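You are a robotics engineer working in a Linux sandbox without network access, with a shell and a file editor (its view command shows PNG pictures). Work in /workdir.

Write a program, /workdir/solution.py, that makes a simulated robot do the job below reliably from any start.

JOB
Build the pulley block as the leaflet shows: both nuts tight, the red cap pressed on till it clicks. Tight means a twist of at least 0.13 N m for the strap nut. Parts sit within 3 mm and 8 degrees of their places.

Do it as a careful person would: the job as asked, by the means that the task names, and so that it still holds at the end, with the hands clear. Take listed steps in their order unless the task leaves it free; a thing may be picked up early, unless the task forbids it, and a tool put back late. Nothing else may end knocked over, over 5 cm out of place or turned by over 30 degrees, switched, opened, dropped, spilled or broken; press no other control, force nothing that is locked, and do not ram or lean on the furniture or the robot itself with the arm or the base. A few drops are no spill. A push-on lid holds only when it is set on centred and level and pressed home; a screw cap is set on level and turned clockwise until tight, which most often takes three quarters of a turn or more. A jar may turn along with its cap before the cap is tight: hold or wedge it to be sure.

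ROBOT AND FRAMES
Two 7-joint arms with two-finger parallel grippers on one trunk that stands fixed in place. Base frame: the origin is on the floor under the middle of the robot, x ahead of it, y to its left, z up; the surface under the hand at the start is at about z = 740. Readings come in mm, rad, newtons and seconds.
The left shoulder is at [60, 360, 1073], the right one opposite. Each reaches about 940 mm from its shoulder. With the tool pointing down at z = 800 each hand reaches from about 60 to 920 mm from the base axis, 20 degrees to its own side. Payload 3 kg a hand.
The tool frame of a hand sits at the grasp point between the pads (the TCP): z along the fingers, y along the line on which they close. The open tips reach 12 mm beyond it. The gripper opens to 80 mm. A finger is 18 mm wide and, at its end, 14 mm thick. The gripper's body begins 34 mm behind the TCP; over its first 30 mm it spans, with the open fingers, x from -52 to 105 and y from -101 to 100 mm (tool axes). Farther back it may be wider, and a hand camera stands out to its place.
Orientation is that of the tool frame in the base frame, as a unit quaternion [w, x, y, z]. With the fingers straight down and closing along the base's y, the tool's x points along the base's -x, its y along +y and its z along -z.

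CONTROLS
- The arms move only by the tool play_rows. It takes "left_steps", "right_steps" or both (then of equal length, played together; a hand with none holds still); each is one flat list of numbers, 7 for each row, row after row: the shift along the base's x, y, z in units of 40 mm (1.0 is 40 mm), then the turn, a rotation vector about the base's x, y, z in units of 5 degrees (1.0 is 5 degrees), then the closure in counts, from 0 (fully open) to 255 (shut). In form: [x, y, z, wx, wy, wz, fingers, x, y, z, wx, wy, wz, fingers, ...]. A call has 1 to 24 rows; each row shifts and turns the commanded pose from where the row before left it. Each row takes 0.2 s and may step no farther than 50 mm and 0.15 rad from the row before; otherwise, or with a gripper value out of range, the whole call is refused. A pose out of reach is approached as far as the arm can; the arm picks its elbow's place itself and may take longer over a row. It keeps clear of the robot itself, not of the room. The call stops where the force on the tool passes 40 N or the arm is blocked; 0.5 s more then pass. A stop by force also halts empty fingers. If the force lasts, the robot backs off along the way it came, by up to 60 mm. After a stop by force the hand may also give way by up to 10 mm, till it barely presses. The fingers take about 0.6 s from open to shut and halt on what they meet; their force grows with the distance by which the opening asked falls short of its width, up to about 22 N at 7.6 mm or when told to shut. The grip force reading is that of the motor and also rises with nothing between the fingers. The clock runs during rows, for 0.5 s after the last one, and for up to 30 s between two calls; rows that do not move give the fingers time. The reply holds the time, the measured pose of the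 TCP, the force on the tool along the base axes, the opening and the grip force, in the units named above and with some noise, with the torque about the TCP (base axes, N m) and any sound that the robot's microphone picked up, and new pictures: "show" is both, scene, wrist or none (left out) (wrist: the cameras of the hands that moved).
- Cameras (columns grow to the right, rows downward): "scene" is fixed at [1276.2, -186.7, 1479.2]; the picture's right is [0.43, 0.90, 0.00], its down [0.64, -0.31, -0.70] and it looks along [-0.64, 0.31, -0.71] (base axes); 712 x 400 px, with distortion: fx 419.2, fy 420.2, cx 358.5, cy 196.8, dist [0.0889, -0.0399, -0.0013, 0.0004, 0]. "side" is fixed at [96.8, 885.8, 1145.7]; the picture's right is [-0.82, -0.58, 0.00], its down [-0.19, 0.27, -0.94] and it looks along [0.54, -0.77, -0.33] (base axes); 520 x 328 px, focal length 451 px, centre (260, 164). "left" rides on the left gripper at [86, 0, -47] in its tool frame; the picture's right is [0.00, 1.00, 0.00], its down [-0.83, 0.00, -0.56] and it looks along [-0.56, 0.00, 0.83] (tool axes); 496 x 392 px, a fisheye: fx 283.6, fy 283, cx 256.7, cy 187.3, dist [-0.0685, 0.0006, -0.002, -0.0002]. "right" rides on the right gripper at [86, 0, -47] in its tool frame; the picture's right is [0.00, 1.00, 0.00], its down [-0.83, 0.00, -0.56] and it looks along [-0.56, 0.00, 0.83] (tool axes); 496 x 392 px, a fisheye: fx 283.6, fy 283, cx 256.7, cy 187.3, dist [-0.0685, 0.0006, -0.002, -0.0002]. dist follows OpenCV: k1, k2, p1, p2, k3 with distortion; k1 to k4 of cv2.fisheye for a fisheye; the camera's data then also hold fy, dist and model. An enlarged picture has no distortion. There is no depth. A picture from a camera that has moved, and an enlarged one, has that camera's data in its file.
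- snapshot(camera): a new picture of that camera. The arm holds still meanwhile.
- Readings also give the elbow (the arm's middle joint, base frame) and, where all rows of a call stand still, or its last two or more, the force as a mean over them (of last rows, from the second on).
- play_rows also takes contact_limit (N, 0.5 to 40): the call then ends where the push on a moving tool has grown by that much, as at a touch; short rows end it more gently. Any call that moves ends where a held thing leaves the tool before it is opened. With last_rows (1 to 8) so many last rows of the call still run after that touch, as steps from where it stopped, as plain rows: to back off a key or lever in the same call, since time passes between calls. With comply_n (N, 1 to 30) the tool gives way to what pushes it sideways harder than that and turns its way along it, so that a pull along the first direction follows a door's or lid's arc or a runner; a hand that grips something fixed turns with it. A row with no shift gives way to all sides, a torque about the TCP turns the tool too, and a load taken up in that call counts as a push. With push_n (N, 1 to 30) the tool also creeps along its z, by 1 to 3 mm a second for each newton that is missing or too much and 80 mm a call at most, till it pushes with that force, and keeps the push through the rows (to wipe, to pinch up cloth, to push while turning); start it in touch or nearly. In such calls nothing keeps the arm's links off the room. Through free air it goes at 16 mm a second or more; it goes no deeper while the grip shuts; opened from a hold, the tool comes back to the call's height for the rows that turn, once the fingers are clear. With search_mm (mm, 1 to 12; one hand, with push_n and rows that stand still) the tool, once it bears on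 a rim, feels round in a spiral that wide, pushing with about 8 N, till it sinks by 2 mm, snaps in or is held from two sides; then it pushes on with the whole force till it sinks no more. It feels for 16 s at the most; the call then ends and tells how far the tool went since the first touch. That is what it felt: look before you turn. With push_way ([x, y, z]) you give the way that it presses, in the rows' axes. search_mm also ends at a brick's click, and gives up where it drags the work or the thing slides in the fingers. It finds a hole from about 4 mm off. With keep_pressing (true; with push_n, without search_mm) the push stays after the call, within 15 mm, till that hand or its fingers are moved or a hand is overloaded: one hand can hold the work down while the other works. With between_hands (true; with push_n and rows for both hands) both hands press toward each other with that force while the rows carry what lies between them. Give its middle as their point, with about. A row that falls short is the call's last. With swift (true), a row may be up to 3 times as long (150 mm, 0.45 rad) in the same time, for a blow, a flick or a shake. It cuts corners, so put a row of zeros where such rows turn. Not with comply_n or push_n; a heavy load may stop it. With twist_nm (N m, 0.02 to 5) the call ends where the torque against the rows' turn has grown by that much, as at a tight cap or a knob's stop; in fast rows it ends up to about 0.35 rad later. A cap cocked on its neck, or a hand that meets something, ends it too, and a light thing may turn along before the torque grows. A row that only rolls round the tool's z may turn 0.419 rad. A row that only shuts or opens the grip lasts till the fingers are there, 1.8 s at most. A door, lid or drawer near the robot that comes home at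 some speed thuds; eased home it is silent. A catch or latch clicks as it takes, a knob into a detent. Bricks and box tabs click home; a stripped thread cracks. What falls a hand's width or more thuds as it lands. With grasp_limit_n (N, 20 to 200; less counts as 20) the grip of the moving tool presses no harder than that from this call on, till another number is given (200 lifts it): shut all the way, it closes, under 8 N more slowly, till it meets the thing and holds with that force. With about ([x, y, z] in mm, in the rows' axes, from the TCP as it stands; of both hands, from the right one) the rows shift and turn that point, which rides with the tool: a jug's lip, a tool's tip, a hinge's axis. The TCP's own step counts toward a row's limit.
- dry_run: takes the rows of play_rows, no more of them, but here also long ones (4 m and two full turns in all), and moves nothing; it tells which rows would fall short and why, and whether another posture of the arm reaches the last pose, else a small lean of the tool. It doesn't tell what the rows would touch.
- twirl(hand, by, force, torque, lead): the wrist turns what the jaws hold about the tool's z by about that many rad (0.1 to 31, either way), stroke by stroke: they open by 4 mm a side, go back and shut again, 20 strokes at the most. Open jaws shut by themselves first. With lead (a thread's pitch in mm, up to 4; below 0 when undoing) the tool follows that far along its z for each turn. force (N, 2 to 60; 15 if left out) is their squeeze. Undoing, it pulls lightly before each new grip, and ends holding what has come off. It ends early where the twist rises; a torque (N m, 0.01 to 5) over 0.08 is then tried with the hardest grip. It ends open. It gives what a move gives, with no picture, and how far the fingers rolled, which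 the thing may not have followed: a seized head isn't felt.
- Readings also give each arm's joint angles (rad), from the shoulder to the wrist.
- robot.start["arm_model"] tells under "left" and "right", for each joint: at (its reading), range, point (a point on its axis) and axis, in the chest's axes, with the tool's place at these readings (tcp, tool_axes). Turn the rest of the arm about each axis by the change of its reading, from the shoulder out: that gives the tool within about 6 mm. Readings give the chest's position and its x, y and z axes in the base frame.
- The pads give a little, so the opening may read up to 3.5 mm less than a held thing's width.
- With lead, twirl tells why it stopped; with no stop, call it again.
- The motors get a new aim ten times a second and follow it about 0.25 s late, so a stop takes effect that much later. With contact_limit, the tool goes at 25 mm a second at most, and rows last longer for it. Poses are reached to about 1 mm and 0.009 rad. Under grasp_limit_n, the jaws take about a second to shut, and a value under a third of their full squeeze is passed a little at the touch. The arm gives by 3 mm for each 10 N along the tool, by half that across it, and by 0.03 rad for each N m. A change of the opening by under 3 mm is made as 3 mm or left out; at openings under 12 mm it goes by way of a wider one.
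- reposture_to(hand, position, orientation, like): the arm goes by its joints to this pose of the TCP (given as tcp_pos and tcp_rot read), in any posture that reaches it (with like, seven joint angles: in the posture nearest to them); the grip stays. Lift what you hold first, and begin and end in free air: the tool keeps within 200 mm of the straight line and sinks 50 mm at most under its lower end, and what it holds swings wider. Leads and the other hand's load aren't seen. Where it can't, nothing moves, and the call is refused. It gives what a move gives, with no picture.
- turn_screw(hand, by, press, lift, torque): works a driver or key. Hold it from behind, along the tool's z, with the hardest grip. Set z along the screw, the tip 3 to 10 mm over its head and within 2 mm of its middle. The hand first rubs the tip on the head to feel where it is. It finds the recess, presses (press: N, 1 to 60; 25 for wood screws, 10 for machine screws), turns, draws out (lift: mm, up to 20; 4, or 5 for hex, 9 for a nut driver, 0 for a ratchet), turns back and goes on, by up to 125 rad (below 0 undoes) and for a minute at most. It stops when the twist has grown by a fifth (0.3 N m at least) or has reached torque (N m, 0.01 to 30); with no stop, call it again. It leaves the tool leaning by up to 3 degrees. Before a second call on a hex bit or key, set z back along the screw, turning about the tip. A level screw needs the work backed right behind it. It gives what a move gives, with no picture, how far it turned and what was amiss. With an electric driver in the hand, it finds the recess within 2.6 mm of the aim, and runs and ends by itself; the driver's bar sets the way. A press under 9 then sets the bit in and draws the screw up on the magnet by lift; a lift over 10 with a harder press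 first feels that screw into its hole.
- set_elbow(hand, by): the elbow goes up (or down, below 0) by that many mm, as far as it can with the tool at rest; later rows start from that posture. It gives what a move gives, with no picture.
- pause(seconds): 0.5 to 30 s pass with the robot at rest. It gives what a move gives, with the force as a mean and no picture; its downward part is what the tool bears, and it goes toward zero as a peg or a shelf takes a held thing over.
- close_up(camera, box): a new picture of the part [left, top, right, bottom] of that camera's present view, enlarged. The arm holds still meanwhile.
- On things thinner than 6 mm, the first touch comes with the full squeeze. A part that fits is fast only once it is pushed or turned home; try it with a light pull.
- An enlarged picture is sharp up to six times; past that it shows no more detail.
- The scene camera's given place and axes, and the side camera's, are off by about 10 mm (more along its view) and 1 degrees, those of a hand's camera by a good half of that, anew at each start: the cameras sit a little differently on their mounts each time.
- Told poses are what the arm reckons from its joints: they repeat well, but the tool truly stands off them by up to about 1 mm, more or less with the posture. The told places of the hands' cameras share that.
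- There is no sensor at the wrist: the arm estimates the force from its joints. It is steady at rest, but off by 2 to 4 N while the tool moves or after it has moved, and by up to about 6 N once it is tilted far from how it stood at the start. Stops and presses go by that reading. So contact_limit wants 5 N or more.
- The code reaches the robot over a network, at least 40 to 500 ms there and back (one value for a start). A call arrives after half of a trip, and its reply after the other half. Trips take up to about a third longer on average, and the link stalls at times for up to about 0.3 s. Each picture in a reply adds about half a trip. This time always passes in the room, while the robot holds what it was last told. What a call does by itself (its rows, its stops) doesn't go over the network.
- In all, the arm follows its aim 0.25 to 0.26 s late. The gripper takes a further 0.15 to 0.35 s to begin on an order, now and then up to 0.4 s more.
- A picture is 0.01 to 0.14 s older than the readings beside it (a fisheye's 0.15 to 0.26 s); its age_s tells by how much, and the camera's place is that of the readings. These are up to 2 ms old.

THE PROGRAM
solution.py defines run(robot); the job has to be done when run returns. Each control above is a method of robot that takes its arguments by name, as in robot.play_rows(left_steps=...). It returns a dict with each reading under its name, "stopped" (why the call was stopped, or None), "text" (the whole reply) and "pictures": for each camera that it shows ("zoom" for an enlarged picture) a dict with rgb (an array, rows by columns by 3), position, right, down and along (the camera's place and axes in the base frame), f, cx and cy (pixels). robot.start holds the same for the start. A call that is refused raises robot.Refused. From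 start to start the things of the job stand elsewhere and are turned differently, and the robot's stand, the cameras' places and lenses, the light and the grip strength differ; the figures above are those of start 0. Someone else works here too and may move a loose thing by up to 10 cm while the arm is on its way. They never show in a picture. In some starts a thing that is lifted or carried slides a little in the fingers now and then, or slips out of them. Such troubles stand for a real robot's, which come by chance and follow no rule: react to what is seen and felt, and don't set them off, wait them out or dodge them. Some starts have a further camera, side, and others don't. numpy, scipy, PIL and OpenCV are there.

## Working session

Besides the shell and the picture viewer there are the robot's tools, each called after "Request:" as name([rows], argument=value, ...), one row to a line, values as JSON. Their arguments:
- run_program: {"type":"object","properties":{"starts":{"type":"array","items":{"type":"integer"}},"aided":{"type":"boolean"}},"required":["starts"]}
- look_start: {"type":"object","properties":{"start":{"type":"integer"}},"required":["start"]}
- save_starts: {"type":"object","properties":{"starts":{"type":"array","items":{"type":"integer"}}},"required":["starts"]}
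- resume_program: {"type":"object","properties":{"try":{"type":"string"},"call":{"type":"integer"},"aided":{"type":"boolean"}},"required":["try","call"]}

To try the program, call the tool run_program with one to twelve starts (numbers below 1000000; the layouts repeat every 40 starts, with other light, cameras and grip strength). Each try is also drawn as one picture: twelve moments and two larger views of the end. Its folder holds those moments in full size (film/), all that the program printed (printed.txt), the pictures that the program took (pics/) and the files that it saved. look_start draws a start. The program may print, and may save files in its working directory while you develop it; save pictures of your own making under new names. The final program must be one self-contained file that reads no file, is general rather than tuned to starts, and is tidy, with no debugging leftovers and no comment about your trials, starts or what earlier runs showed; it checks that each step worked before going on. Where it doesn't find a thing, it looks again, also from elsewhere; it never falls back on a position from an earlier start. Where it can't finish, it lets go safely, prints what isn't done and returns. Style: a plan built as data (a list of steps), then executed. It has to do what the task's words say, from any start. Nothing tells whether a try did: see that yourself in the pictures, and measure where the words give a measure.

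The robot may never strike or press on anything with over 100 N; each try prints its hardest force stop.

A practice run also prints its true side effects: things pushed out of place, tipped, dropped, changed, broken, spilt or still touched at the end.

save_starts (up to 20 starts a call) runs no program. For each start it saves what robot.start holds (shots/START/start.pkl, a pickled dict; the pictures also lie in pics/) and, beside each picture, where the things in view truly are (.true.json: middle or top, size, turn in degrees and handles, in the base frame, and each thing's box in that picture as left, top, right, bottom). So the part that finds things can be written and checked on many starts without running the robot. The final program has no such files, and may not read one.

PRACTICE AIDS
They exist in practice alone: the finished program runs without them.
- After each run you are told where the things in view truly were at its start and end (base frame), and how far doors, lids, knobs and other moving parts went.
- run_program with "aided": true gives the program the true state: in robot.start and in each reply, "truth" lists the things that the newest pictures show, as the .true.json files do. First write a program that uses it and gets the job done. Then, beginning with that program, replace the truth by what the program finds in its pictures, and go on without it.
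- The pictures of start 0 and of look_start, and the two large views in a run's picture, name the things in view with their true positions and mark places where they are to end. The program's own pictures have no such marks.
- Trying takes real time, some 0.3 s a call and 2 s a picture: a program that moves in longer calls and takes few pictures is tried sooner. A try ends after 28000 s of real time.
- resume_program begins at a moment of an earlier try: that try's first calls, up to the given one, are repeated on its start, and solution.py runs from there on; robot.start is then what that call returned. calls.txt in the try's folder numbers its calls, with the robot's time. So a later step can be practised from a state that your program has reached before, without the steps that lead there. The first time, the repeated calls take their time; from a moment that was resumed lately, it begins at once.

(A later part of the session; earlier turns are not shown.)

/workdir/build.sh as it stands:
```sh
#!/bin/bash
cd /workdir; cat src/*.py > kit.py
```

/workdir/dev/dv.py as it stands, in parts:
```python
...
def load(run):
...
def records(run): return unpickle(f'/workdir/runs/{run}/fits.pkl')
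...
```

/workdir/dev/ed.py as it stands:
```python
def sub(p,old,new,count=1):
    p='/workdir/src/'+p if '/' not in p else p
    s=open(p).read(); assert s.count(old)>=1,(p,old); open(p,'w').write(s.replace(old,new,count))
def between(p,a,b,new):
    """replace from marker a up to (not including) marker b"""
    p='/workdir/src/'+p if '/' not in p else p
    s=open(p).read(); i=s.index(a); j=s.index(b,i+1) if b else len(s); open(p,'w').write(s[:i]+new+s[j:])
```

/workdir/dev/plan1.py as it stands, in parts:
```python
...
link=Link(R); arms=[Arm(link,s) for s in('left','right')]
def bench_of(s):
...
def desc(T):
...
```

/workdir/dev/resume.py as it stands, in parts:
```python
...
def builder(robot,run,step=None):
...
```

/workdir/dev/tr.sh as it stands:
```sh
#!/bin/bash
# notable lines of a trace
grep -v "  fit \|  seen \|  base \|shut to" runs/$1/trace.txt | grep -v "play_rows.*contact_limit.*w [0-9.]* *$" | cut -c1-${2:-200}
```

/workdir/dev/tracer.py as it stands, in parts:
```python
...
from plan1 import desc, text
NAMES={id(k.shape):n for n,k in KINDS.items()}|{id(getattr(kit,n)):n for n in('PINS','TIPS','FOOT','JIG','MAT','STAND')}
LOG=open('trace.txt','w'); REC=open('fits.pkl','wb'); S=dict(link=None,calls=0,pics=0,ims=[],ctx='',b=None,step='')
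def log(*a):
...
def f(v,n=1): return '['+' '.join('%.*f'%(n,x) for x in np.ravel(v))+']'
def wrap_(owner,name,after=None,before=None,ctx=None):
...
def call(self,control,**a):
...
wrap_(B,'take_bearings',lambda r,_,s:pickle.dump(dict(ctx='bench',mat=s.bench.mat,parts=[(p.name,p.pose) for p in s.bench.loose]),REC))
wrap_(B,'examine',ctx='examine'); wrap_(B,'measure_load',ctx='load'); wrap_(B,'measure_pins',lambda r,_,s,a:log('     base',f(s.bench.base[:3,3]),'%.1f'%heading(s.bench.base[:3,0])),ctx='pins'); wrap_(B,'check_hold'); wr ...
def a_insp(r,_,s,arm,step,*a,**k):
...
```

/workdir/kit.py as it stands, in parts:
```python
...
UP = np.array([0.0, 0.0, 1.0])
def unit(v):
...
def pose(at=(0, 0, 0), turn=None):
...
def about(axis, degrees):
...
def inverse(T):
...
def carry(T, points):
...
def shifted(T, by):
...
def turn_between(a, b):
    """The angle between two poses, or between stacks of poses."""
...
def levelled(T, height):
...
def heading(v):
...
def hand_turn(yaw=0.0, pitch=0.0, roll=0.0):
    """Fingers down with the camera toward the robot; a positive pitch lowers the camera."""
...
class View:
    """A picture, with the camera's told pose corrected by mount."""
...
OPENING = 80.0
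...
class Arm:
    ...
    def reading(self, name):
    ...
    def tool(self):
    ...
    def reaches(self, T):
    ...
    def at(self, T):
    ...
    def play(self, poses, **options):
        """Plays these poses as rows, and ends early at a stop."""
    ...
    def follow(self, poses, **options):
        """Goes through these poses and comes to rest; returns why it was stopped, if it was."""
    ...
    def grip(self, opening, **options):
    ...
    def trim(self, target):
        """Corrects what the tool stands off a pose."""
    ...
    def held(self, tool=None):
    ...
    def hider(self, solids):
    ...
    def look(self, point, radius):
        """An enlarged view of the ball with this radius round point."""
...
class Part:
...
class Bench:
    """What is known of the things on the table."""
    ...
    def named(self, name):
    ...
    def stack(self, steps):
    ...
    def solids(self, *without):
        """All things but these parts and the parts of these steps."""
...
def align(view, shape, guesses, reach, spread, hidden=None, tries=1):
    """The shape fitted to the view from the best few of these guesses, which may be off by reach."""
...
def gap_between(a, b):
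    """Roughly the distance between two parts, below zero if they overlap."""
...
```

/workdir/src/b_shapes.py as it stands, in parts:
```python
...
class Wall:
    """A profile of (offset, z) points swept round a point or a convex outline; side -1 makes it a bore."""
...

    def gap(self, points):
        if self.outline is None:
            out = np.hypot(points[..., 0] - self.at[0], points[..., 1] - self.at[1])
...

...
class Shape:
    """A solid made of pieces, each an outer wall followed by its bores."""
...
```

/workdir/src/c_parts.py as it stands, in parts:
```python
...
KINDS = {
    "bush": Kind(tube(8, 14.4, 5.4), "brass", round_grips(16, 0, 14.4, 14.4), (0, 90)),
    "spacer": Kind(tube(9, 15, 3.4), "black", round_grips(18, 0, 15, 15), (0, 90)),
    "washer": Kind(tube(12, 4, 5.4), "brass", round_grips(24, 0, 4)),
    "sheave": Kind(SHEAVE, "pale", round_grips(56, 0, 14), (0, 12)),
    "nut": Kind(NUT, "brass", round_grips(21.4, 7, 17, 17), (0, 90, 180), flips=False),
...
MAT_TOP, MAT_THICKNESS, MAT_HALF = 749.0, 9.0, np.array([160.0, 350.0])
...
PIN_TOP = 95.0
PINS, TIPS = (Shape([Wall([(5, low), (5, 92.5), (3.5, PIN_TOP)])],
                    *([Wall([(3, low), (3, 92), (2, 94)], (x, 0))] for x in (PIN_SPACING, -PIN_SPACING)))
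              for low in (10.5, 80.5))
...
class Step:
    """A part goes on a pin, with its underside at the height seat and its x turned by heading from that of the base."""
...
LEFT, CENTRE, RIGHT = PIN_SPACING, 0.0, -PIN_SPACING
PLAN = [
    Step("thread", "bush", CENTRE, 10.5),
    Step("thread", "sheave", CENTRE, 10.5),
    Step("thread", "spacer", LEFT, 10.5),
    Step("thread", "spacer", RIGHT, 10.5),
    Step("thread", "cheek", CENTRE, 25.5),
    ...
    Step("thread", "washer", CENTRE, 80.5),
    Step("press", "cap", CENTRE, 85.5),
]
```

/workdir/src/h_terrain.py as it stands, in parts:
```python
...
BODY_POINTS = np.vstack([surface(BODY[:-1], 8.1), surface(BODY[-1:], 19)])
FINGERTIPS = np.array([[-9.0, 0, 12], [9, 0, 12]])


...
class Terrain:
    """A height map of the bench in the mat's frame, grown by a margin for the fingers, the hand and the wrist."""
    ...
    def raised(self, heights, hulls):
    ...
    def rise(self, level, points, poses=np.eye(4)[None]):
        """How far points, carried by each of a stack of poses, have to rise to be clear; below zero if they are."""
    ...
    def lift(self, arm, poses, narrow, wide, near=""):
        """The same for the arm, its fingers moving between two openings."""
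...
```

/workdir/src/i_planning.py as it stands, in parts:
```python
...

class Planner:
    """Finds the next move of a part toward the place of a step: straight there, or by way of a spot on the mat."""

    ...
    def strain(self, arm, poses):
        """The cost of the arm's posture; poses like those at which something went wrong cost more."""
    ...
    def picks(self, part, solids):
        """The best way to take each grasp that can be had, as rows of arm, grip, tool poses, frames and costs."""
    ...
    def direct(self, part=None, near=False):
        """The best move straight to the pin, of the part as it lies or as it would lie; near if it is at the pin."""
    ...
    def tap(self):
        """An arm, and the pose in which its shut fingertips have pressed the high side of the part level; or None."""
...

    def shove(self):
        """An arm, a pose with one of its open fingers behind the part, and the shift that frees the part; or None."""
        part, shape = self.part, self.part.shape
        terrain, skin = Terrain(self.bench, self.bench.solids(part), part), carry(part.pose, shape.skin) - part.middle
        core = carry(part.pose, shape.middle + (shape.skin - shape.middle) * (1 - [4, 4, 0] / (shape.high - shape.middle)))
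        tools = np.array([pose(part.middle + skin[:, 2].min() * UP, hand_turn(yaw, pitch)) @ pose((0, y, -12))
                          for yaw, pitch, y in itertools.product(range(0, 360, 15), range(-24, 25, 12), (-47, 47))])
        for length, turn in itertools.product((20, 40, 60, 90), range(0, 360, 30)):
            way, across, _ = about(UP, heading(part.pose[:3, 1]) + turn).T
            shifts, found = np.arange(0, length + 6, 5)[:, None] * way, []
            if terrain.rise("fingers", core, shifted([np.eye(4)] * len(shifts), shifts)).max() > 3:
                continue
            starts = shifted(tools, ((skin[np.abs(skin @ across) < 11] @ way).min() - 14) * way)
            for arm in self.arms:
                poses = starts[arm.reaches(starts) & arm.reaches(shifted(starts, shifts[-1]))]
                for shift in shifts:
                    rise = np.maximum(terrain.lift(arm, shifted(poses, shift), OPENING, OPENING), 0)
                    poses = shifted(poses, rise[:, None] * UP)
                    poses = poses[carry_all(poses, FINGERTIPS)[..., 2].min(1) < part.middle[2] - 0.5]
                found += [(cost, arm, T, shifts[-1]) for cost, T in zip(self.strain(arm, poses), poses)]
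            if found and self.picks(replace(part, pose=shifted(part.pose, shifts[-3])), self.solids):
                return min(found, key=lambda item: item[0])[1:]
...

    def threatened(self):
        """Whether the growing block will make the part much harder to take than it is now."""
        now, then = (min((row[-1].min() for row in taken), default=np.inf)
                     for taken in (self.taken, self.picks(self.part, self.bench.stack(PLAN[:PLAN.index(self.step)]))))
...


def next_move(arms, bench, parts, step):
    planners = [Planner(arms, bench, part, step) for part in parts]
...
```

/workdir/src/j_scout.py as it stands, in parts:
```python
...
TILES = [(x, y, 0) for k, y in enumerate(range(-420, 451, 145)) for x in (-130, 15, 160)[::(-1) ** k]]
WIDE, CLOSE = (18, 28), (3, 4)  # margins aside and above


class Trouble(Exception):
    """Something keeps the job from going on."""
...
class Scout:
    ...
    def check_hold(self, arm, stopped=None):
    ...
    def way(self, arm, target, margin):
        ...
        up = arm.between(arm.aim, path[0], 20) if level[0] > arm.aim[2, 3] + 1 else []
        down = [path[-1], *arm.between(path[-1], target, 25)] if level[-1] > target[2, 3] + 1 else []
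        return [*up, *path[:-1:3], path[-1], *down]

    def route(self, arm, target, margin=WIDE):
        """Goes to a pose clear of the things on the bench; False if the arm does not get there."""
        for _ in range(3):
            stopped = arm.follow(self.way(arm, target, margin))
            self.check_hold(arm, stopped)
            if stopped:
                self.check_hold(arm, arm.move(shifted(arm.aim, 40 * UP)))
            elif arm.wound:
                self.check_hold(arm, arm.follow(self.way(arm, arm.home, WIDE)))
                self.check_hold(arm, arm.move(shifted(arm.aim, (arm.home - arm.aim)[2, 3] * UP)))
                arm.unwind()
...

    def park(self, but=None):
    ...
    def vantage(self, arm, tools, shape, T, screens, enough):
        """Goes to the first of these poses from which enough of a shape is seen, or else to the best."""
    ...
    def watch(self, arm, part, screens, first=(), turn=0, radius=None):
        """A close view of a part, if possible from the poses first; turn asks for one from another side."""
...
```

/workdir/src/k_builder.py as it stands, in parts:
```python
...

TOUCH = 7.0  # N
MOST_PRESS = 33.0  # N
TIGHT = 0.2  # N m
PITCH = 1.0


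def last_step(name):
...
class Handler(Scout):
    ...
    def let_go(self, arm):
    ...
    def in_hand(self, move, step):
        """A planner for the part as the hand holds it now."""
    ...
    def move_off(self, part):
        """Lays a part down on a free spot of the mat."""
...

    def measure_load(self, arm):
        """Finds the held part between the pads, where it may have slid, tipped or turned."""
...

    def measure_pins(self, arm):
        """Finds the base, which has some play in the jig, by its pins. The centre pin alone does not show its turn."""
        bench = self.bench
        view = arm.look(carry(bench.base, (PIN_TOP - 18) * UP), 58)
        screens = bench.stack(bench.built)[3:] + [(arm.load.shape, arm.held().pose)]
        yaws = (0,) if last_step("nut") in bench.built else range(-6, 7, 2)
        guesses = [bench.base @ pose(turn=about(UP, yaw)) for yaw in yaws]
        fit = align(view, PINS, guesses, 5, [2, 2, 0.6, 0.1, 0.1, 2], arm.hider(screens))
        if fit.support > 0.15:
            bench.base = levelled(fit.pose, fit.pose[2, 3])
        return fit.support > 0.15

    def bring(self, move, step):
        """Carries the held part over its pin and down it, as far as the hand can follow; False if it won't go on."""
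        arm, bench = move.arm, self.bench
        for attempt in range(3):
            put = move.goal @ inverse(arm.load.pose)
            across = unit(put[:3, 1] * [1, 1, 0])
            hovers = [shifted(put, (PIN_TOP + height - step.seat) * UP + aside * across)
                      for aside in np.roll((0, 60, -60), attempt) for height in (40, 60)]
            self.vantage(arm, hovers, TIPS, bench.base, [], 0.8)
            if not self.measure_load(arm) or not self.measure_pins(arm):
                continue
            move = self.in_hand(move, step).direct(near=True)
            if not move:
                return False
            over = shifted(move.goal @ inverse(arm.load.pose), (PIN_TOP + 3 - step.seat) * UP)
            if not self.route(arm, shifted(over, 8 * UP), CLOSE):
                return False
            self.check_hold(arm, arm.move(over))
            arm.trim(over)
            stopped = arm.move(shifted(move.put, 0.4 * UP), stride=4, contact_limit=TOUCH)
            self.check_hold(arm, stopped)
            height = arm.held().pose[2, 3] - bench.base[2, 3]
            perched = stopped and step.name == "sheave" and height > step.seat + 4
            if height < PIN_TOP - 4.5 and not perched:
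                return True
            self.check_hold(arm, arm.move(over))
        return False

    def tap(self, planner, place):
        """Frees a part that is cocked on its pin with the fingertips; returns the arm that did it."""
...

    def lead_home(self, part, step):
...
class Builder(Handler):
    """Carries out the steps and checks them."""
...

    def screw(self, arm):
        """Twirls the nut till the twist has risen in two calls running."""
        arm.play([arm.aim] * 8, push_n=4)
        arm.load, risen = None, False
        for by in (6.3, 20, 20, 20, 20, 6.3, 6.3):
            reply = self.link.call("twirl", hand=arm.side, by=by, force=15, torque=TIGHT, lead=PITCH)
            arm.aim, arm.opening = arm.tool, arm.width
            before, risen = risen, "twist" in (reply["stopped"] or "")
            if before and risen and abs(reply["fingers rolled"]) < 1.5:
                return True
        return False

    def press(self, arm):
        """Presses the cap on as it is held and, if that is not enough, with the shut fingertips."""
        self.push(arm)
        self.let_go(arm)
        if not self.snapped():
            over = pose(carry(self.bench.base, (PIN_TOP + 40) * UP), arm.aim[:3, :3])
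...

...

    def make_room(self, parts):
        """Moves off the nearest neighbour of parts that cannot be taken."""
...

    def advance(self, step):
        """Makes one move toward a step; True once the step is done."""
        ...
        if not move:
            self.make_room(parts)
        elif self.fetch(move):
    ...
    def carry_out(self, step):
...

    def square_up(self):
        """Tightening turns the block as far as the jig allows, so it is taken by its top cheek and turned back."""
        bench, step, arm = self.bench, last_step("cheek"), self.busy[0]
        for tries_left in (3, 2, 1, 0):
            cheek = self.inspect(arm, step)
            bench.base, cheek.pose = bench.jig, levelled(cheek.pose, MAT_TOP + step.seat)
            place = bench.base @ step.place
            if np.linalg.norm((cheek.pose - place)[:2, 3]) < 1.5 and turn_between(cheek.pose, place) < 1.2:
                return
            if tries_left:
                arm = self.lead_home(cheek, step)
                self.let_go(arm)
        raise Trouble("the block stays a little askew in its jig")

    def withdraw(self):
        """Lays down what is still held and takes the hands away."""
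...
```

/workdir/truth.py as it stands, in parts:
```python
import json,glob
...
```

```bash
cd /workdir && cat > /tmp/e.py <<'E'
from ed import *
sub('h_terrain.py','FINGERTIPS = np.array([[-9.0, 0, 12], [9, 0, 12]])\n','')
between('i_planning.py','    def shove(self):','    def threatened(self):','''    def shove(self):
        """An arm, a pose with one of its open fingers behind the part, and the shift that frees the part; or None."""
        part, shape = self.part, self.part.shape
        terrain, skin = Terrain(self.bench, self.bench.solids(part), part), carry(part.pose, shape.skin) - part.middle
        core = carry(part.pose, shape.middle + (shape.skin - shape.middle) * (1 - [4, 4, 0] / (shape.high - shape.middle)))
        tools = np.array([pose((skin[:, 2].min() + abs(pitch) / 6.5) * UP, hand_turn(yaw, pitch)) @ pose((0, y, -12))
                          for yaw, pitch, y in itertools.product(range(0, 360, 15), range(-36, 37, 12), (-47, 47))])
        for length, turn, arm in itertools.product((30, 50, 70, 100), range(0, 360, 30), self.arms):
            way, across, _ = about(UP, heading(part.pose[:3, 1]) + turn).T
            shifts = np.arange(0, length + 1, 10)[:, None] * way
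            if max(terrain.rise("fingers", core + shift) for shift in shifts) > 3:
                continue
            poses = shifted(tools, part.middle + ((skin[np.abs(skin @ across) < 11] @ way).min() - 15) * way)
            poses = poses[arm.reaches(poses) & arm.reaches(shifted(poses, shifts[-1]))]
            rises = np.max([terrain.lift(arm, shifted(poses, shift), OPENING, OPENING) for shift in shifts], 0, initial=0)
            poses = shifted(poses, rises[:, None] * UP)[rises < np.ptp(skin[:, 2]) - 2]
            if len(poses) and self.picks(replace(part, pose=shifted(part.pose, (length - 14) * way)), self.solids):
                return arm, poses[np.argmin(self.strain(arm, poses) + poses[:, 2, 3])], shifts[-1]
        return None

''')
sub('c_parts.py','''    Step("press", "cap", CENTRE, 85.5),
]
''','''    Step("press", "cap", CENTRE, 85.5),
]
PLATES = Shape(*([KINDS[step.name].shape.pieces[0][0].raised(step.seat)] for step in PLAN if KINDS[step.name].flat))
''')
sub('b_shapes.py','''    def gap(self, points):
        if self.outline is None:''','''    def raised(self, by):
        return Wall(np.c_[self.offset, self.z + by], self.at, self.outline, self.side, self.creases)

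    def gap(self, points):
        if self.outline is None:''')
K='k_builder.py'
between(K,'    def measure_pins(self, arm):','    def tap(self, planner, place):','''    def measure_pins(self, arm):
        """Finds the base, which has some play in the jig, by its pins. The centre pin alone does not show its turn."""
        bench = self.bench
        view = arm.look(carry(bench.base, (PIN_TOP - 18) * UP), 58)
        screens = bench.stack(bench.built)[3:] + [(arm.load.shape, arm.held().pose)]
        yaws = (0,) if last_step("nut") in bench.built else range(-6, 7, 2)
        guesses = [bench.base @ pose(turn=about(UP, yaw)) for yaw in yaws]
        fit = align(view, PINS, guesses, 5, [2, 2, 0.6, 0.1, 0.1, 2], arm.hider(screens))
        if fit.support > 0.15:
            bench.base = levelled(fit.pose, fit.pose[2, 3])
        return fit.support > 0.15

    def measure_plates(self, arm):
        """Finds the base by the edges of all its plates."""
        bench, strap = self.bench, last_step("strap")
        guesses = [bench.jig @ pose(turn=about(UP, yaw)) for yaw in range(-8, 9, 2)]
        for turn in (0, 70, -70):
            view = self.watch(arm, Part(strap.name, bench.jig @ strap.place), [], turn=turn, radius=78)
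            fit = align(view, PLATES, guesses, 6, [2, 2, 0.6, 0.2, 0.2, 3], arm.hider([]))
            if fit.support > 0.3:
                bench.base = levelled(fit.pose, fit.pose[2, 3])
                return
        raise Trouble("the block does not stand in its jig")

    def lower(self, arm, put, step):
        """Lowers the held part down its pin; where it lands on a rim, it is tried a little to each side."""
        for aside in PECKS:
            over = shifted(put, [*aside, (arm.aim - put)[2, 3] + 2.5 * any(aside)])
            self.check_hold(arm, arm.move(over)) if any(aside) else None
            arm.trim(over)
            stopped = arm.move(shifted(put, [*aside, 0.4]), stride=4, contact_limit=TOUCH)
            self.check_hold(arm, stopped)
            height = arm.held().pose[2, 3] - self.bench.base[2, 3]
            if height < {"nut": PIN_TOP - 3, "sheave": step.seat + 4 if stopped else PIN_TOP}.get(step.name, PIN_TOP - 4.5):
                return True
        return False

    def bring(self, move, step):
        """Carries the held part over its pin and down it, as far as the hand can follow; False if it won't go on."""
        arm, bench = move.arm, self.bench
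        for attempt in range(3):
            put = move.goal @ inverse(arm.load.pose)
            across = unit(put[:3, 1] * [1, 1, 0])
            hovers = [shifted(put, (PIN_TOP + height - step.seat) * UP + aside * across)
                      for aside in np.roll((0, 60, -60), attempt) for height in (40, 60)]
            self.vantage(arm, hovers, TIPS, bench.base, [], 0.8)
            if not self.measure_load(arm) or not self.measure_pins(arm):
                continue
            move = self.in_hand(move, step).direct(near=True)
            if not move:
                return False
            over = shifted(move.goal @ inverse(arm.load.pose), (PIN_TOP + 3 - step.seat) * UP)
            if not self.route(arm, shifted(over, 8 * UP), CLOSE):
                return False
            self.check_hold(arm, arm.move(over))
            if self.lower(arm, move.put, step):
                return True
            self.check_hold(arm, arm.move(over))
        return False

''')
sub(K,'PITCH = 1.0\n','PITCH = 1.0\nPECKS = [(0, 0), (1, 0), (-1, 0), (0, 1), (0, -1)]\n')
between(K,'    def make_room(self, parts):','    def advance(self, step):','''    def make_room(self, parts, step):
        """Frees one of the parts that cannot be taken: by moving off a neighbour or, where that is no help, by a shove."""
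        bench = self.bench
        planners = [Planner(self.arms, bench, part, step) for part in parts]
        crowded = [planner.part for planner in planners if planner.picks(planner.part, bench.stack(bench.built))]
        gaps = {other: min(gap_between(part, other) for part in crowded) + 30 * other.failures
                for other in bench.loose if crowded and other not in parts}
        if min(gaps.values(), default=np.inf) < 55:
            self.move_off(min(gaps, key=gaps.get))
        elif not any(map(self.shove, planners)):
            raise Trouble(f"the {step.name} cannot be taken where it lies")

''')
sub(K,'self.make_room(parts)','self.make_room(parts, step)')
sub(K,'''    def measure_load(self, arm):''','''    def shove(self, planner):
        """Pushes a part along the table with one finger, to where it can be taken; False if there is no such way."""
        if not (found := planner.shove()):
            return False
        arm, start, shift = found
        self.park(but=arm)
        arm.grip(OPENING)
        if self.route(arm, shifted(start, 22 * UP), CLOSE):
            arm.move(start, stride=4, contact_limit=TOUCH)
        if arm.at(start):
            arm.move(shifted(arm.aim, shift), stride=4, contact_limit=1.5 * TOUCH)
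            planner.part.pose = shifted(planner.part.pose, (arm.tool - start)[:3, 3] - 7 * unit(shift))
        return True

    def measure_load(self, arm):''')
between(K,'    def screw(self, arm):','    def press(self, arm):','''    def screw(self, arm):
        """Twirls the nut till the twist has risen in two calls running, which turns the block a little too."""
        arm.play([arm.aim] * 8, push_n=4)
        lowest = (self.bench.base + arm.tool - arm.held().pose)[2, 3] + last_step("nut").seat
        arm.load, risen = None, False
        for by in (6.3, 20, 20, 20, 20, 6.3, 6.3):
            reply = self.link.call("twirl", hand=arm.side, by=by, force=15, torque=TIGHT, lead=PITCH)
            arm.aim, arm.opening = arm.tool, arm.width
            before, risen = risen, "twist" in (reply["stopped"] or "")
            if tight := before and risen and abs(reply["fingers rolled"]) < 1.5:
                break
            if arm.tool[2, 3] < lowest - 1:
                arm.move(shifted(arm.aim, (lowest + 1 - arm.aim[2, 3]) * UP))
        self.measure_plates(arm)
        return tight

''')
between(K,'    def square_up(self):','    def withdraw(self):','''    def square_up(self):
        """Tightening turns the block as far as the jig allows, so it is taken by its top cheek and turned back."""
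        bench, step, arm = self.bench, last_step("cheek"), self.busy[0]
        for tries_left in (3, 2, 1, 0):
            self.measure_plates(arm)
            if np.linalg.norm((bench.base - bench.jig)[:2, 3]) < 1.5 and turn_between(bench.base, bench.jig) < 1.3:
                return
            if tries_left:
                cheek, bench.base = Part(step.name, levelled(bench.base, MAT_TOP) @ step.place), bench.jig
                arm = self.lead_home(cheek, step)
                self.let_go(arm)
        raise Trouble("the block stays a little askew in its jig")

''')
J='j_scout.py'
sub(J,'*arm.between(path[-1], target, 25)]','*arm.between(path[-1], target, 14)]')
between(J,'    def route(self, arm, target','            elif arm.wound:','''    def route(self, arm, target, margin=WIDE):
        """Goes to a pose clear of the things on the bench, after a knock by feel; False if it does not get there."""
        care = {}
        for _ in range(3):
            stopped = arm.follow(self.way(arm, target, margin), **care)
            self.check_hold(arm, stopped)
            if stopped:
                care = {"contact_limit": 2 * TOUCH}
                self.check_hold(arm, arm.move(shifted(arm.aim, 40 * UP), **care))
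''')
sub(K,'TOUCH = 7.0  # N\n','')
sub(J,'# margins aside and above\n','# margins aside and above\nTOUCH = 7.0  # N\n')
E
./py /tmp/e.py && ./build.sh && python3 - <<'E'
p='/workdir/dev/tracer.py'; s=open(p).read()
s=s.replace("wrap_(B,'check_hold');","wrap_(B,'measure_plates',lambda r,_,s,a:log('  PLATES',f((s.bench.base-s.bench.jig)[:3,3]),'%.1f'%(heading(s.bench.base[:3,0])-heading(s.bench.jig[:3,0]))),ctx='plates'); wrap_(B,'shove',lambda r,_,s,p:log('  SHOVE',p.part.name,r,f(p.part.middle))); wrap_(B,'check_hold');").replace("'MAT','STAND')","'MAT','STAND','PLATES')")
open(p,'w').write(s)
E
sed -i 's/LOST\\|FAILED/SHOVE\\|LOST\\|FAILED/' dev/odd.sh
cat > solution.py <<'E'
import sys; sys.path[:0]=['/workdir','/workdir/dev']
from resume import *
from plan1 import desc
def run(robot):
    b=builder(robot,'030_start50',15); bench=b.bench; arm=b.arms[0]; b.busy=[arm]
    strap=bench.named('strap')[0]; strap.pose=[r for r in records('030_start50') if r['ctx']=='examine' and r['shape']=='strap'][-1]['pose']
    w=bench.named('washer')[0]; w.pose=pose((596,156,749))
    b.carry_out(PLAN[15])
    def screw(s,arm):
        def height(tag):
            v=arm.look(carry(bench.base,75*UP),70)
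            fit=align(v,PLATES,[shifted(bench.base,z*UP) for z in (0,3,6)],6,[1,1,3,3,3,3],arm.hider([]))
            print(tag,'%.2f'%fit.support,f(carry(inverse(bench.base)@fit.pose,(44,0,80))),'F',arm.reading('force'),f(arm.tool[:3,3]))
        height('engaged'); T=arm.aim
        for back in (45,0):
            U=pose(T[:3,3],about(UP,back)@T[:3,:3]); arm.move(U); arm.move(shifted(U,5*UP),stride=1); height('lifted after %d'%back)
            arm.move(U,stride=1,contact_limit=7); height('down'); T=arm.aim
        raise Trouble('end')
    Builder.screw=screw
    try: b.carry_out(PLAN[16])
    except Trouble: pass
E
```

```text
(no output)
```

Request:
resume_program(try="030_start50", call=477)

```text
start 50: the program crashed; ended at 895 s after 2 calls; force stops 0; side effects: none; picture: runs/033_start50/film.png
truly, at the start (base frame, mm): bronze bush middle [689.0, 213.0, 756.0], turned -159.0 degrees; white sheave middle [775.0, 338.0, 756.0], turned 33.0 degrees; black spacer middle [593.0, 474.0, 747.0], turned 85.0 degrees; black spacer middle [641.0, 304.0, 756.0], turned 33.0 degrees; teak cheek middle [610.0, -168.0, 760.0], turned -90.0 degrees; bronze bush middle [557.0, 11.0, 756.0], turned 0.0 degrees; white sheave middle [656.0, 497.0, 747.0], turned 62.0 degrees; small becket eye middle [632.0, 144.0, 755.0], turned 5.0 degrees; large head eye middle [832.0, -57.0, 755.0], turned 4.0 degrees; teak cheek middle [715.0, -168.0, 760.0], turned -90.0 degrees; bronze bush middle [808.0, 261.0, 756.0], turned -180.0 degrees; white sheave middle [758.0, 453.0, 755.0], turned 141.0 degrees; black spacer middle [852.0, 432.0, 756.0], turned -98.0 degrees; black spacer middle [681.0, 396.0, 756.0], turned -81.0 degrees; teak cheek middle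 [820.0, -168.0, 760.0], turned -90.0 degrees; steel strap middle [825.0, 100.0, 759.0], turned -90.0 degrees
truly, at the end (base frame, mm): bronze bush middle [715.0, 100.0, 811.0], turned 144.0 degrees; white sheave middle [715.0, 101.0, 767.0], turned 14.0 degrees; black spacer middle [714.0, 144.0, 811.0], turned 85.0 degrees; black spacer middle [715.0, 56.0, 767.0], turned 2.0 degrees; teak cheek middle [715.0, 101.0, 778.0], turned -90.0 degrees; white sheave middle [714.0, 100.0, 789.0], turned 47.0 degrees; small becket eye middle [715.0, 160.0, 789.0], turned 90.0 degrees; large head eye middle [716.0, 35.0, 789.0], turned -88.0 degrees; teak cheek middle [715.0, 101.0, 800.0], turned -90.0 degrees; white sheave middle [715.0, 101.0, 811.0], turned 166.0 degrees; black spacer middle [714.0, 56.0, 811.0], turned -143.0 degrees; teak cheek middle [715.0, 100.0, 822.0], turned -90.0 degrees; steel strap middle [797.0, 97.0, 751.0], turned -92.0 degrees; axle washer middle [595.0, 159.0, 751.0], turned -23.0 degrees; strap nut middle [659.0, 106.0, 757.0], turned 14.0 degrees; strap nut middle [616.0, 38.0, 757.0], turned 53.0 degrees
Traceback (most recent call last):
  File "solution.py", line 8, in run
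    b.carry_out(PLAN[15])
    ~~~~~~~~~~~^^^^^^^^^^
  File "/workdir/dev/tracer.py", line 18, in w
    try: r=real(*a,**k)
           ~~~~^^^^^^^^
  File "/workdir/kit.py", line 2044, in carry_out
    if self.advance(step):
       ~~~~~~~~~~~~^^^^^^
  File "/workdir/kit.py", line 2034, in advance
    self.make_room(parts, step)
    ~~~~~~~~~~~~~~^^^^^^^^^^^^^
  File "/workdir/kit.py", line 2021, in make_room
    raise Trouble(f"the {step.name} cannot be taken where it lies")
kit.Trouble: the strap cannot be taken where it lies
```

```bash
cd /workdir && dev/tr.sh 033_start50 150
```

```text
   0    0.0 STEP 15 strap cpu 0 real 1
   2  894.5   NO MOVE
   2  894.5   SHOVE strap False [796.6 97.6 751.1]
```

```bash
cd /workdir && cat > /tmp/d.py <<'E'
from plan1 import *
R=records('030_start50'); r=[r for r in R if r['ctx']=='state' and r['built']==15][0]
b=Bench(r['mat']); b.base=r['base']; b.built=PLAN[:15]; b.loose=[Part(n,p) for n,p,w in r['parts']]
part=b.named('strap')[0]; part.pose=pose((796.8,97.5,749),about(UP,88.2)); b.named('washer')[0].pose=pose((596,156,749))
self=Planner(arms,b,part,PLAN[15]); shape=part.shape
terrain, skin = Terrain(self.bench, self.bench.solids(part), part), carry(part.pose, shape.skin) - part.middle
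core = carry(part.pose, shape.middle + (shape.skin - shape.middle) * (1 - [4, 4, 0] / (shape.high - shape.middle)))
tools = np.array([pose((skin[:, 2].min() + abs(pitch) / 6.5) * UP, hand_turn(yaw, pitch)) @ pose((0, y, -12))
                  for yaw, pitch, y in itertools.product(range(0, 360, 15), range(-36, 37, 12), (-47, 47))])
for length, turn, arm, side in itertools.product((30, 50, 70, 100), range(0, 360, 30), self.arms,(0,-4,4)):
    way, across, _ = about(UP, heading(part.pose[:3, 1]) + turn).T
    shifts = np.arange(0, length + 1, 10)[:, None] * way
    if max(terrain.rise("fingers", core + shift) for shift in shifts) > 3: continue
    poses = shifted(tools, part.middle + ((skin[np.abs(skin @ across) < 11] @ way).min() - 15) * way+side*across)
    poses = poses[arm.reaches(poses) & arm.reaches(shifted(poses, shifts[-1]))]; n=len(poses)
    rises = np.max([terrain.lift(arm, shifted(poses, shift), OPENING, OPENING) for shift in shifts], 0, initial=0)
    if n and rises.min()<10: print(length,way,side,arm.side,n,np.sort(rises)[:3],desc(poses[rises.argmin()]),bool(self.picks(replace(part, pose=shifted(part.pose, (length - 14) * way)), self.solids)))
E
./py /tmp/d.py
```

```text
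30 [-0.88 -0.47  0.  ] 0 left 135 [ 9.   11.73 23.85] (826 160 761 y-180 p0 r0) False
30 [-0.88 -0.47  0.  ] 4 left 130 [ 9.   11.73 22.35] (828 156 761 y-180 p0 r0) False
30 [-0.53 -0.85  0.  ] 0 left 146 [8.09 8.09 9.  ] (847 187 762 y150 p-12 r0) False
30 [-0.53 -0.85  0.  ] -4 left 149 [8.09 8.09 9.  ] (832 193 762 y165 p-11 r0) False
30 [-0.53 -0.85  0.  ] 4 left 137 [9.   9.   9.03] (829 189 761 y-180 p0 r0) False
30 [-0.03 -1.    0.  ] 0 left 175 [0.97 1.   1.  ] (769 204 763 y-135 p23 r0) False
30 [-0.03 -1.    0.  ] -4 left 177 [1.03 3.85 8.09] (785 213 762 y-165 p11 r0) False
30 [-0.03 -1.    0.  ] 4 left 169 [0.97 1.03 4.14] (773 204 763 y-135 p23 r0) False
30 [0.03 1.   0.  ] 0 left 132 [1.04 6.94 9.03] (792 -19 762 y-180 p-12 r0) False
30 [0.03 1.   0.  ] -4 left 128 [1.04 6.94 9.03] (796 -19 762 y-180 p-12 r0) False
30 [0.03 1.   0.  ] 4 left 139 [ 1.04  5.4  11.73] (788 -19 762 y-180 p-12 r0) False
30 [0.03 1.   0.  ] 0 right 72 [ 1.04  6.94 22.35] (792 -19 762 y-180 p-12 r0) False
30 [0.03 1.   0.  ] -4 right 68 [ 1.04  6.94 17.86] (796 -19 762 y-180 p-12 r0) False
30 [0.03 1.   0.  ] 4 right 82 [ 1.04  5.4  29.28] (788 -19 762 y-180 p-12 r0) False
30 [-0.47  0.88  0.  ] 0 left 112 [ 8.09  9.03 23.85] (831 96 762 y165 p-11 r0) False
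30 [-0.47  0.88  0.  ] -4 left 108 [ 9.03  9.03 23.85] (846 94 762 y150 p-12 r0) False
30 [-0.47  0.88  0.  ] 4 left 114 [ 8.09 11.73 23.85] (839 90 762 y150 p-12 r0) False
30 [-0.85  0.53  0.  ] -4 left 124 [ 9.03 22.35 22.35] (837 129 762 y165 p-11 r0) False
50 [-0.53 -0.85  0.  ] 0 left 144 [ 9.    9.03 11.73] (826 192 761 y-180 p0 r0) False
50 [-0.53 -0.85  0.  ] 4 left 135 [9.   9.03 9.03] (829 189 761 y-180 p0 r0) False
50 [-0.03 -1.    0.  ] 0 left 167 [9. 9. 9.] (822 208 761 y150 p0 r0) True
50 [-0.03 -1.    0.  ] -4 left 172 [1.03 9.   9.  ] (785 213 762 y-165 p11 r0) True
50 [-0.03 -1.    0.  ] 4 left 164 [6.22 7.48 8.97] (812 213 762 y165 p-11 r0) True
70 [-0.03 -1.    0.  ] 0 left 158 [9. 9. 9.] (822 208 761 y150 p0 r0) True
70 [-0.03 -1.    0.  ] -4 left 162 [ 9.   12.41 15.74] (807 212 761 y165 p0 r0) True
70 [-0.03 -1.    0.  ] 4 left 154 [9. 9. 9.] (826 208 761 y150 p0 r0) True
100 [-0.03 -1.    0.  ] 0 left 143 [ 9.   23.85 23.85] (811 212 761 y165 p0 r0) True
100 [-0.03 -1.    0.  ] -4 left 148 [ 9.   17.85 23.85] (807 212 761 y165 p0 r0) True
100 [-0.03 -1.    0.  ] 4 left 143 [ 9.   23.85 23.85] (815 212 761 y165 p0 r0) True
```

```bash
cd /workdir && cat > /tmp/e.py <<'E'
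from ed import *
between('i_planning.py','    def shove(self):','    def threatened(self):','''    def shove(self):
        """An arm, a pose with one of its open fingers behind the part, and the shift that frees the part; or None."""
        part, shape = self.part, self.part.shape
        terrain, skin = Terrain(self.bench, self.bench.solids(part), part), carry(part.pose, shape.skin) - part.middle
        core = carry(part.pose, shape.middle + (shape.skin - shape.middle) * (1 - [4, 4, 0] / (shape.high - shape.middle)))
        tools = np.array([pose((skin[:, 2].min() + abs(pitch) / 6.5) * UP, hand_turn(yaw, pitch)) @ pose((0, y, -12))
                          for yaw, pitch, y in itertools.product(range(0, 360, 15), range(-36, 37, 12), (-47, 47))])
        for length, turn, aside, arm in itertools.product((30, 50, 70, 100), range(0, 360, 30), (0, -5, 5), self.arms):
            way, across, _ = about(UP, heading(part.pose[:3, 1]) + turn).T
            shifts = np.arange(length, -1, -10)[:, None] * way
            if max(terrain.rise("fingers", core + shift) for shift in shifts) > 3:
                continue
            behind = (skin[np.abs(skin @ across - aside) < 11] @ way).min() - 15
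            poses = shifted(tools, part.middle + behind * way + aside * across)
            rises = np.where(arm.reaches(poses) & arm.reaches(shifted(poses, shifts[0])), 0, np.inf)
            for shift in shifts:
                left = np.isfinite(rises)
                rises[left] = np.maximum(rises[left], terrain.lift(arm, shifted(poses[left], shift), OPENING, OPENING))
                rises[rises > np.ptp(skin[:, 2]) - 2] = np.inf
            best = np.argmin(rises + self.strain(arm, poses))
            moved = replace(part, pose=shifted(part.pose, (length - 14) * way))
            if np.isfinite(rises[best]) and self.picks(moved, self.solids):
                return arm, shifted(poses[best], rises[best] * UP), shifts[0]
        return None

''')
E
./py /tmp/e.py && ./build.sh && sed -i '5,$d' /tmp/d.py && echo "t=time.time(); a,T,s=self.shove(); print(a.side,desc(T),s,time.time()-t)" >> /tmp/d.py && ./py /tmp/d.py && time ./py /tmp/t.py
```

```text
Traceback (most recent call last):
  File "/tmp/d.py", line 5, in <module>
    t=time.time(); a,T,s=self.shove(); print(a.side,desc(T),s,time.time()-t)
                         ^^^^
NameError: name 'self' is not defined
```

Request:
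resume_program(try="030_start50", call=477)

```text
start 50: the program crashed; ended at 895 s after 2 calls; force stops 0; side effects: none; picture: runs/034_start50/film.png
truly, at the start (base frame, mm): bronze bush middle [689.0, 213.0, 756.0], turned -159.0 degrees; white sheave middle [775.0, 338.0, 756.0], turned 33.0 degrees; black spacer middle [593.0, 474.0, 747.0], turned 85.0 degrees; black spacer middle [641.0, 304.0, 756.0], turned 33.0 degrees; teak cheek middle [610.0, -168.0, 760.0], turned -90.0 degrees; bronze bush middle [557.0, 11.0, 756.0], turned 0.0 degrees; white sheave middle [656.0, 497.0, 747.0], turned 62.0 degrees; small becket eye middle [632.0, 144.0, 755.0], turned 5.0 degrees; large head eye middle [832.0, -57.0, 755.0], turned 4.0 degrees; teak cheek middle [715.0, -168.0, 760.0], turned -90.0 degrees; bronze bush middle [808.0, 261.0, 756.0], turned -180.0 degrees; white sheave middle [758.0, 453.0, 755.0], turned 141.0 degrees; black spacer middle [852.0, 432.0, 756.0], turned -98.0 degrees; black spacer middle [681.0, 396.0, 756.0], turned -81.0 degrees; teak cheek middle [820.0, -168.0, 760.0], turned -90.0 degrees; steel strap middle [825.0, 100.0, 759.0], turned -90.0 degrees
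truly, at the end (base frame, mm): bronze bush middle [715.0, 100.0, 811.0], turned 144.0 degrees; white sheave middle [715.0, 101.0, 767.0], turned 14.0 degrees; black spacer middle [714.0, 144.0, 811.0], turned 85.0 degrees; black spacer middle [715.0, 56.0, 767.0], turned 2.0 degrees; teak cheek middle [715.0, 101.0, 778.0], turned -90.0 degrees; white sheave middle [714.0, 100.0, 789.0], turned 47.0 degrees; small becket eye middle [715.0, 160.0, 789.0], turned 90.0 degrees; large head eye middle [716.0, 35.0, 789.0], turned -88.0 degrees; teak cheek middle [715.0, 101.0, 800.0], turned -90.0 degrees; white sheave middle [715.0, 101.0, 811.0], turned 166.0 degrees; black spacer middle [714.0, 56.0, 811.0], turned -143.0 degrees; teak cheek middle [715.0, 100.0, 822.0], turned -90.0 degrees; steel strap middle [797.0, 97.0, 751.0], turned -92.0 degrees; axle washer middle [595.0, 159.0, 751.0], turned -23.0 degrees; strap nut middle [659.0, 106.0, 757.0], turned 14.0 degrees; strap nut middle [616.0, 38.0, 757.0], turned 53.0 degrees
Traceback (most recent call last):
  File "solution.py", line 8, in run
    b.carry_out(PLAN[15])
    ~~~~~~~~~~~^^^^^^^^^^
  File "/workdir/dev/tracer.py", line 18, in w
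    try: r=real(*a,**k)
           ~~~~^^^^^^^^
  File "/workdir/kit.py", line 2049, in carry_out
    if self.advance(step):
       ~~~~~~~~~~~~^^^^^^
  File "/workdir/kit.py", line 2039, in advance
    self.make_room(parts, step)
    ~~~~~~~~~~~~~~^^^^^^^^^^^^^
  File "/workdir/kit.py", line 2026, in make_room
    raise Trouble(f"the {step.name} cannot be taken where it lies")
kit.Trouble: the strap cannot be taken where it lies
```

```bash
cd /workdir && dev/tr.sh 034_start50 150
```

```text
   0    0.0 STEP 15 strap cpu 0 real 1
   2  894.6   NO MOVE
   2  894.6   SHOVE strap False [796.6 97.6 751.0]
```

```bash
cd /workdir && cat > /tmp/e.py <<'E'
from ed import *
between('i_planning.py','    def shove(self):','    def threatened(self):','''    def shoves(self):
        """The ways to push the part along, the short ones first: an arm, a pose with one open finger behind it, a shift."""
        part, shape = self.part, self.part.shape
        terrain, skin = Terrain(self.bench, self.bench.solids(part), part), carry(part.pose, shape.skin) - part.middle
        core = carry(part.pose, shape.middle + (shape.skin - shape.middle) * (1 - [4, 4, 0] / (shape.high - shape.middle)))
        tools = np.array([pose((skin[:, 2].min() + abs(pitch) / 6.5) * UP, hand_turn(yaw, pitch)) @ pose((0, y, -12))
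                          for yaw, pitch, y in itertools.product(range(0, 360, 15), range(-36, 37, 12), (-47, 47))])
        for length, turn, aside, arm in itertools.product((30, 50, 70, 100), range(0, 360, 30), (0, -5, 5), self.arms):
            way, across, _ = about(UP, heading(part.pose[:3, 1]) + turn).T
            shifts = np.arange(length, -1, -10)[:, None] * way
            if max(terrain.rise("fingers", core + shift) for shift in shifts) > 3:
                continue
            behind = (skin[np.abs(skin @ across - aside) < 11] @ way).min() - 15
            poses = shifted(tools, part.middle + behind * way + aside * across)
            rises = np.where(arm.reaches(poses) & arm.reaches(shifted(poses, shifts[0])), 0, np.inf)
            for shift in shifts:
                left = np.isfinite(rises)
                rises[left] = np.maximum(rises[left], terrain.lift(arm, shifted(poses[left], shift), OPENING, OPENING))
                rises[rises > np.ptp(skin[:, 2]) - 2] = np.inf
            best = np.argmin(rises + self.strain(arm, poses))
            if np.isfinite(rises[best]):
                yield arm, shifted(poses[best], rises[best] * UP), shifts[0]

    def shove(self):
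        """The first of them after which the part can be taken, or else the one that gets it farthest from the block."""
        part, others = self.part, []
        for arm, start, shift in self.shoves():
            if not any(np.allclose(shift, other[2]) for other in others):
                if self.picks(replace(part, pose=shifted(part.pose, shift - 14 * unit(shift))), self.solids):
                    return arm, start, shift
                others.append((arm, start, shift))
        return max(others, key=lambda other: np.linalg.norm(part.middle + other[2] - self.bench.base[:3, 3]), default=None)

''')
E
./py /tmp/e.py && ./build.sh && cat > /tmp/d.py <<'E'
from plan1 import *
R=records('030_start50'); r=[r for r in R if r['ctx']=='state' and r['built']==15][0]
b=Bench(r['mat']); b.base=r['base']; b.built=PLAN[:15]; b.loose=[Part(n,p) for n,p,w in r['parts']]
for x in (795,796.6,798):
  part=b.named('strap')[0]; part.pose=pose((x,97.5,749),about(UP,88.2)); b.named('washer')[0].pose=pose((596,156,749))
  for k in range(4):
    self=Planner(arms,b,part,PLAN[15])
    if self.taken: print('takeable',bool(next_move(arms,b,[part],PLAN[15]))); break
    t=time.time(); a,T,s=self.shove(); print(a.side,desc(T),s,time.time()-t); part.pose=shifted(part.pose,s-7*unit(s))
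E
./py /tmp/d.py
```

```text
left (820 208 762 y-30 p0 r0) [ -0.94 -29.99   0.  ] 0.9066882133483887
right (794 -42 763 y-180 p-12 r0) [ 1.57 49.98  0.  ] 1.9687235355377197
takeable True
left (822 208 762 y-30 p0 r0) [ -0.94 -29.99   0.  ] 0.9350147247314453
right (791 -42 763 y-180 p-12 r0) [ 1.57 49.98  0.  ] 1.7233021259307861
takeable True
left (785 213 763 y-165 p11 r0) [ -1.57 -49.98   0.  ] 1.0352098941802979
takeable True
```

Request:
resume_program(try="030_start50", call=477)

```text
start 50: the program ran to its end; ended at 1175 s after 120 calls; force stops 0; side effects: davit nut1 is still touched; picture: runs/035_start50/film.png
truly, at the start (base frame, mm): bronze bush middle [689.0, 213.0, 756.0], turned -159.0 degrees; white sheave middle [775.0, 338.0, 756.0], turned 33.0 degrees; black spacer middle [593.0, 474.0, 747.0], turned 85.0 degrees; black spacer middle [641.0, 304.0, 756.0], turned 33.0 degrees; teak cheek middle [610.0, -168.0, 760.0], turned -90.0 degrees; bronze bush middle [557.0, 11.0, 756.0], turned 0.0 degrees; white sheave middle [656.0, 497.0, 747.0], turned 62.0 degrees; small becket eye middle [632.0, 144.0, 755.0], turned 5.0 degrees; large head eye middle [832.0, -57.0, 755.0], turned 4.0 degrees; teak cheek middle [715.0, -168.0, 760.0], turned -90.0 degrees; bronze bush middle [808.0, 261.0, 756.0], turned -180.0 degrees; white sheave middle [758.0, 453.0, 755.0], turned 141.0 degrees; black spacer middle [852.0, 432.0, 756.0], turned -98.0 degrees; black spacer middle [681.0, 396.0, 756.0], turned -81.0 degrees; teak cheek middle [820.0, -168.0, 760.0], turned -90.0 degrees; steel strap middle [825.0, 100.0, 759.0], turned -90.0 degrees
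truly, at the end (base frame, mm): bronze bush middle [714.0, 102.0, 811.0], turned 140.0 degrees; white sheave middle [714.0, 102.0, 767.0], turned 17.0 degrees; black spacer middle [713.0, 145.0, 811.0], turned 87.0 degrees; black spacer middle [716.0, 58.0, 767.0], turned 4.0 degrees; teak cheek middle [714.0, 102.0, 778.0], turned -88.0 degrees; white sheave middle [714.0, 102.0, 789.0], turned 49.0 degrees; small becket eye middle [711.0, 161.0, 789.0], turned 93.0 degrees; large head eye middle [717.0, 37.0, 789.0], turned -86.0 degrees; teak cheek middle [714.0, 102.0, 800.0], turned -88.0 degrees; white sheave middle [715.0, 101.0, 811.0], turned 169.0 degrees; black spacer middle [716.0, 58.0, 811.0], turned -140.0 degrees; teak cheek middle [714.0, 102.0, 822.0], turned -88.0 degrees; steel strap middle [714.0, 102.0, 827.0], turned 92.0 degrees; axle washer middle [595.0, 159.0, 751.0], turned -23.0 degrees; strap nut middle [659.0, 106.0, 757.0], turned 14.0 degrees; strap nut middle [713.0, 145.0, 844.0], turned 9.0 degrees
engaged 0.60 [43.2 -0.5 80.9] F [-1.8  0.1  2.3] [715.2 144.3 855.1]
lifted after 45 0.67 [45.4 1.4 79.4] F [-0.8  0.6  1.2] [715.8 144.6 860.0]
down 0.66 [45.3 1.4 79.6] F [-1.   1.9  2. ] [715.4 145.0 855.1]
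lifted after 0 0.66 [45.0 1.9 79.9] F [-2.3 -0.1  0.7] [716.0 144.7 859.6]
down 0.67 [44.9 1.8 79.8] F [-1.4  0.2  2.8] [715.2 144.5 855.1]
```

```bash
cd /workdir && dev/tr.sh 035_start50 150
```

```text
   0    0.0 STEP 15 strap cpu 0 real 1
   2  894.1   NO MOVE
   6  904.6   SHOVE strap True [796.0 74.2 751.3]
   8  907.7   NO MOVE
  14  930.5   SHOVE strap True [792.6 117.7 750.2]
  18  942.8   NO MOVE
  22  957.2   SHOVE strap True [793.1 73.9 752.6]
  26  970.6   NO MOVE
  31  989.8   SHOVE strap True [793.0 118.9 751.3]
  35 1002.1   NO MOVE
  39 1018.8   SHOVE strap True [797.6 55.7 751.6]
  51 1048.9   take strap r (789 17 764 y94 p23 r0)->(715 57 841 y90 p23 r0) drop 0 cost 52 grip w22 c16 a10 sh 0.4 st 717 w 51.0 g 0 FAILED
  63 1075.9   take strap r (790 20 764 y-90 p-48 r0)->(580 -68 764 y165 p-48 r0) drop 0 cost 69 RELAY sh 0.6 st 702 w 20.8 g 44 
  66 1088.7     play_rows r {'contact_limit': 7.0} tcp [580.9 -68.7 766.8] F [0.1 2.0 1.6] w 20.8 STOP:stopped in row 6 (right hand): the force on the
  79 1114.2   take strap l (625 -82 762 y-18 p0 r0)->(715 100 838 y-89 p0 r0) drop 0 cost 3 sh 0.8 st 639 w 21.3 g 43 
  87 1127.0   bring True bottom 77.0 lat [0.3 0.0]
  90 1132.0   SEAT strap [0.0 0.0 0.3] tilt 1.7 yaw -0.7
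  90 1132.0 STEP 16 nut cpu 34 real 799
 100 1146.8   take nut l (615 38 768 y-15 p0 r0)->(714 144 848 y-59 p0 r0) drop -0 cost 1 sh 1.0 st 562 w 19.5 g 44 
 109 1159.9     play_rows l {'contact_limit': 7.0} tcp [715.2 144.3 855.1] F [-1.8 0.1 2.3] w 19.5 STOP:stopped in row 5 (left hand): the force on the
 109 1159.9   bring True bottom 88.5 lat [0.0 0.6]
```

```bash
cd /workdir && cat > /tmp/e.py <<'E'
from ed import *
between('i_planning.py','    def shove(self):','    def threatened(self):','''    def shove(self):
        """The one of them that leaves the part easiest to take and nearest to an end of the block; or None."""
        @functools.cache
        def cost(*shift):
            moved = replace(self.part, pose=shifted(self.part.pose, shift - 10 * unit(shift)))
            along = carry(inverse(self.bench.base), moved.middle)[0]
            return min(least_cost(self.picks(moved, self.solids)), 60) + (np.linalg.norm(shift) - 2 * min(abs(along), 90)) / 4

        return min(self.shoves(), key=lambda shove: cost(*shove[2]), default=None)

''')
between('i_planning.py','        now, then = (min(','def next_move','''        return least_cost(self.picks(self.part, self.bench.stack(PLAN[:PLAN.index(self.step)]))) > least_cost(self.taken) + 15


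''')
sub('i_planning.py','class Planner:','''def least_cost(picks):
    return min((costs.min() for *_, costs in picks), default=np.inf)


class Planner:''')
E
./py /tmp/e.py && ./build.sh && ./py /tmp/d.py && cp dev/sol_full.py solution.py && time ./py dev/mock.py 3 2>&1 | tail -5
```

```text
left (790 -19 763 y-180 p-12 r0) [ 0.94 29.99  0.  ] 0.8184597492218018
takeable True
left (791 -19 763 y-180 p-12 r0) [ 0.94 29.99  0.  ] 0.8001580238342285
takeable True
left (785 213 763 y-165 p11 r0) [ -1.57 -49.98   0.  ] 0.9778444766998291
takeable True
    reply = self.link.call("close_up", camera=self.side, box=[int(round(edge)) for edge in box])
  File "/workdir/kit.py", line 668, in call
    reply = getattr(self.robot, control)(**arguments)
            ~~~~~~~^^^^^^^^^^^^^^^^^^^^^
AttributeError: 'Mock' object has no attribute 'close_up'
real	0m17.768s
user	0m30.714s
sys	0m3.649s
```

```bash
cd /workdir && grep -n "measure_pins" dev/mock.py | cut -c1-200; sed -i 's/\(B\w*\)\.measure_pins=/\1.measure_plates=\1.measure_pins=/' dev/mock.py; ./py dev/mock.py 3 2>&1 | tail -5 | cut -c1-200; cat > /tmp/m.py <<'E'
from plan1 import *
import kit
b=Builder(R); b.bench=bench_of(0); b.bench.built=PLAN[:16]
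v=View(R.start['pictures']['right'])
Builder.watch=lambda s,arm,part,screens,first=(),turn=0,radius=None:v
try: b.measure_plates(b.arms[0]); print('ok')
except Trouble as e: print(e)
E
./py /tmp/m.py
```

```text
22:    def measure_pins(s,a): return True
    reply = self.link.call("close_up", camera=self.side, box=[int(round(edge)) for edge in box])
  File "/workdir/kit.py", line 668, in call
    reply = getattr(self.robot, control)(**arguments)
            ~~~~~~~^^^^^^^^^^^^^^^^^^^^^
AttributeError: 'Mock' object has no attribute 'close_up'
the block does not stand in its jig
```

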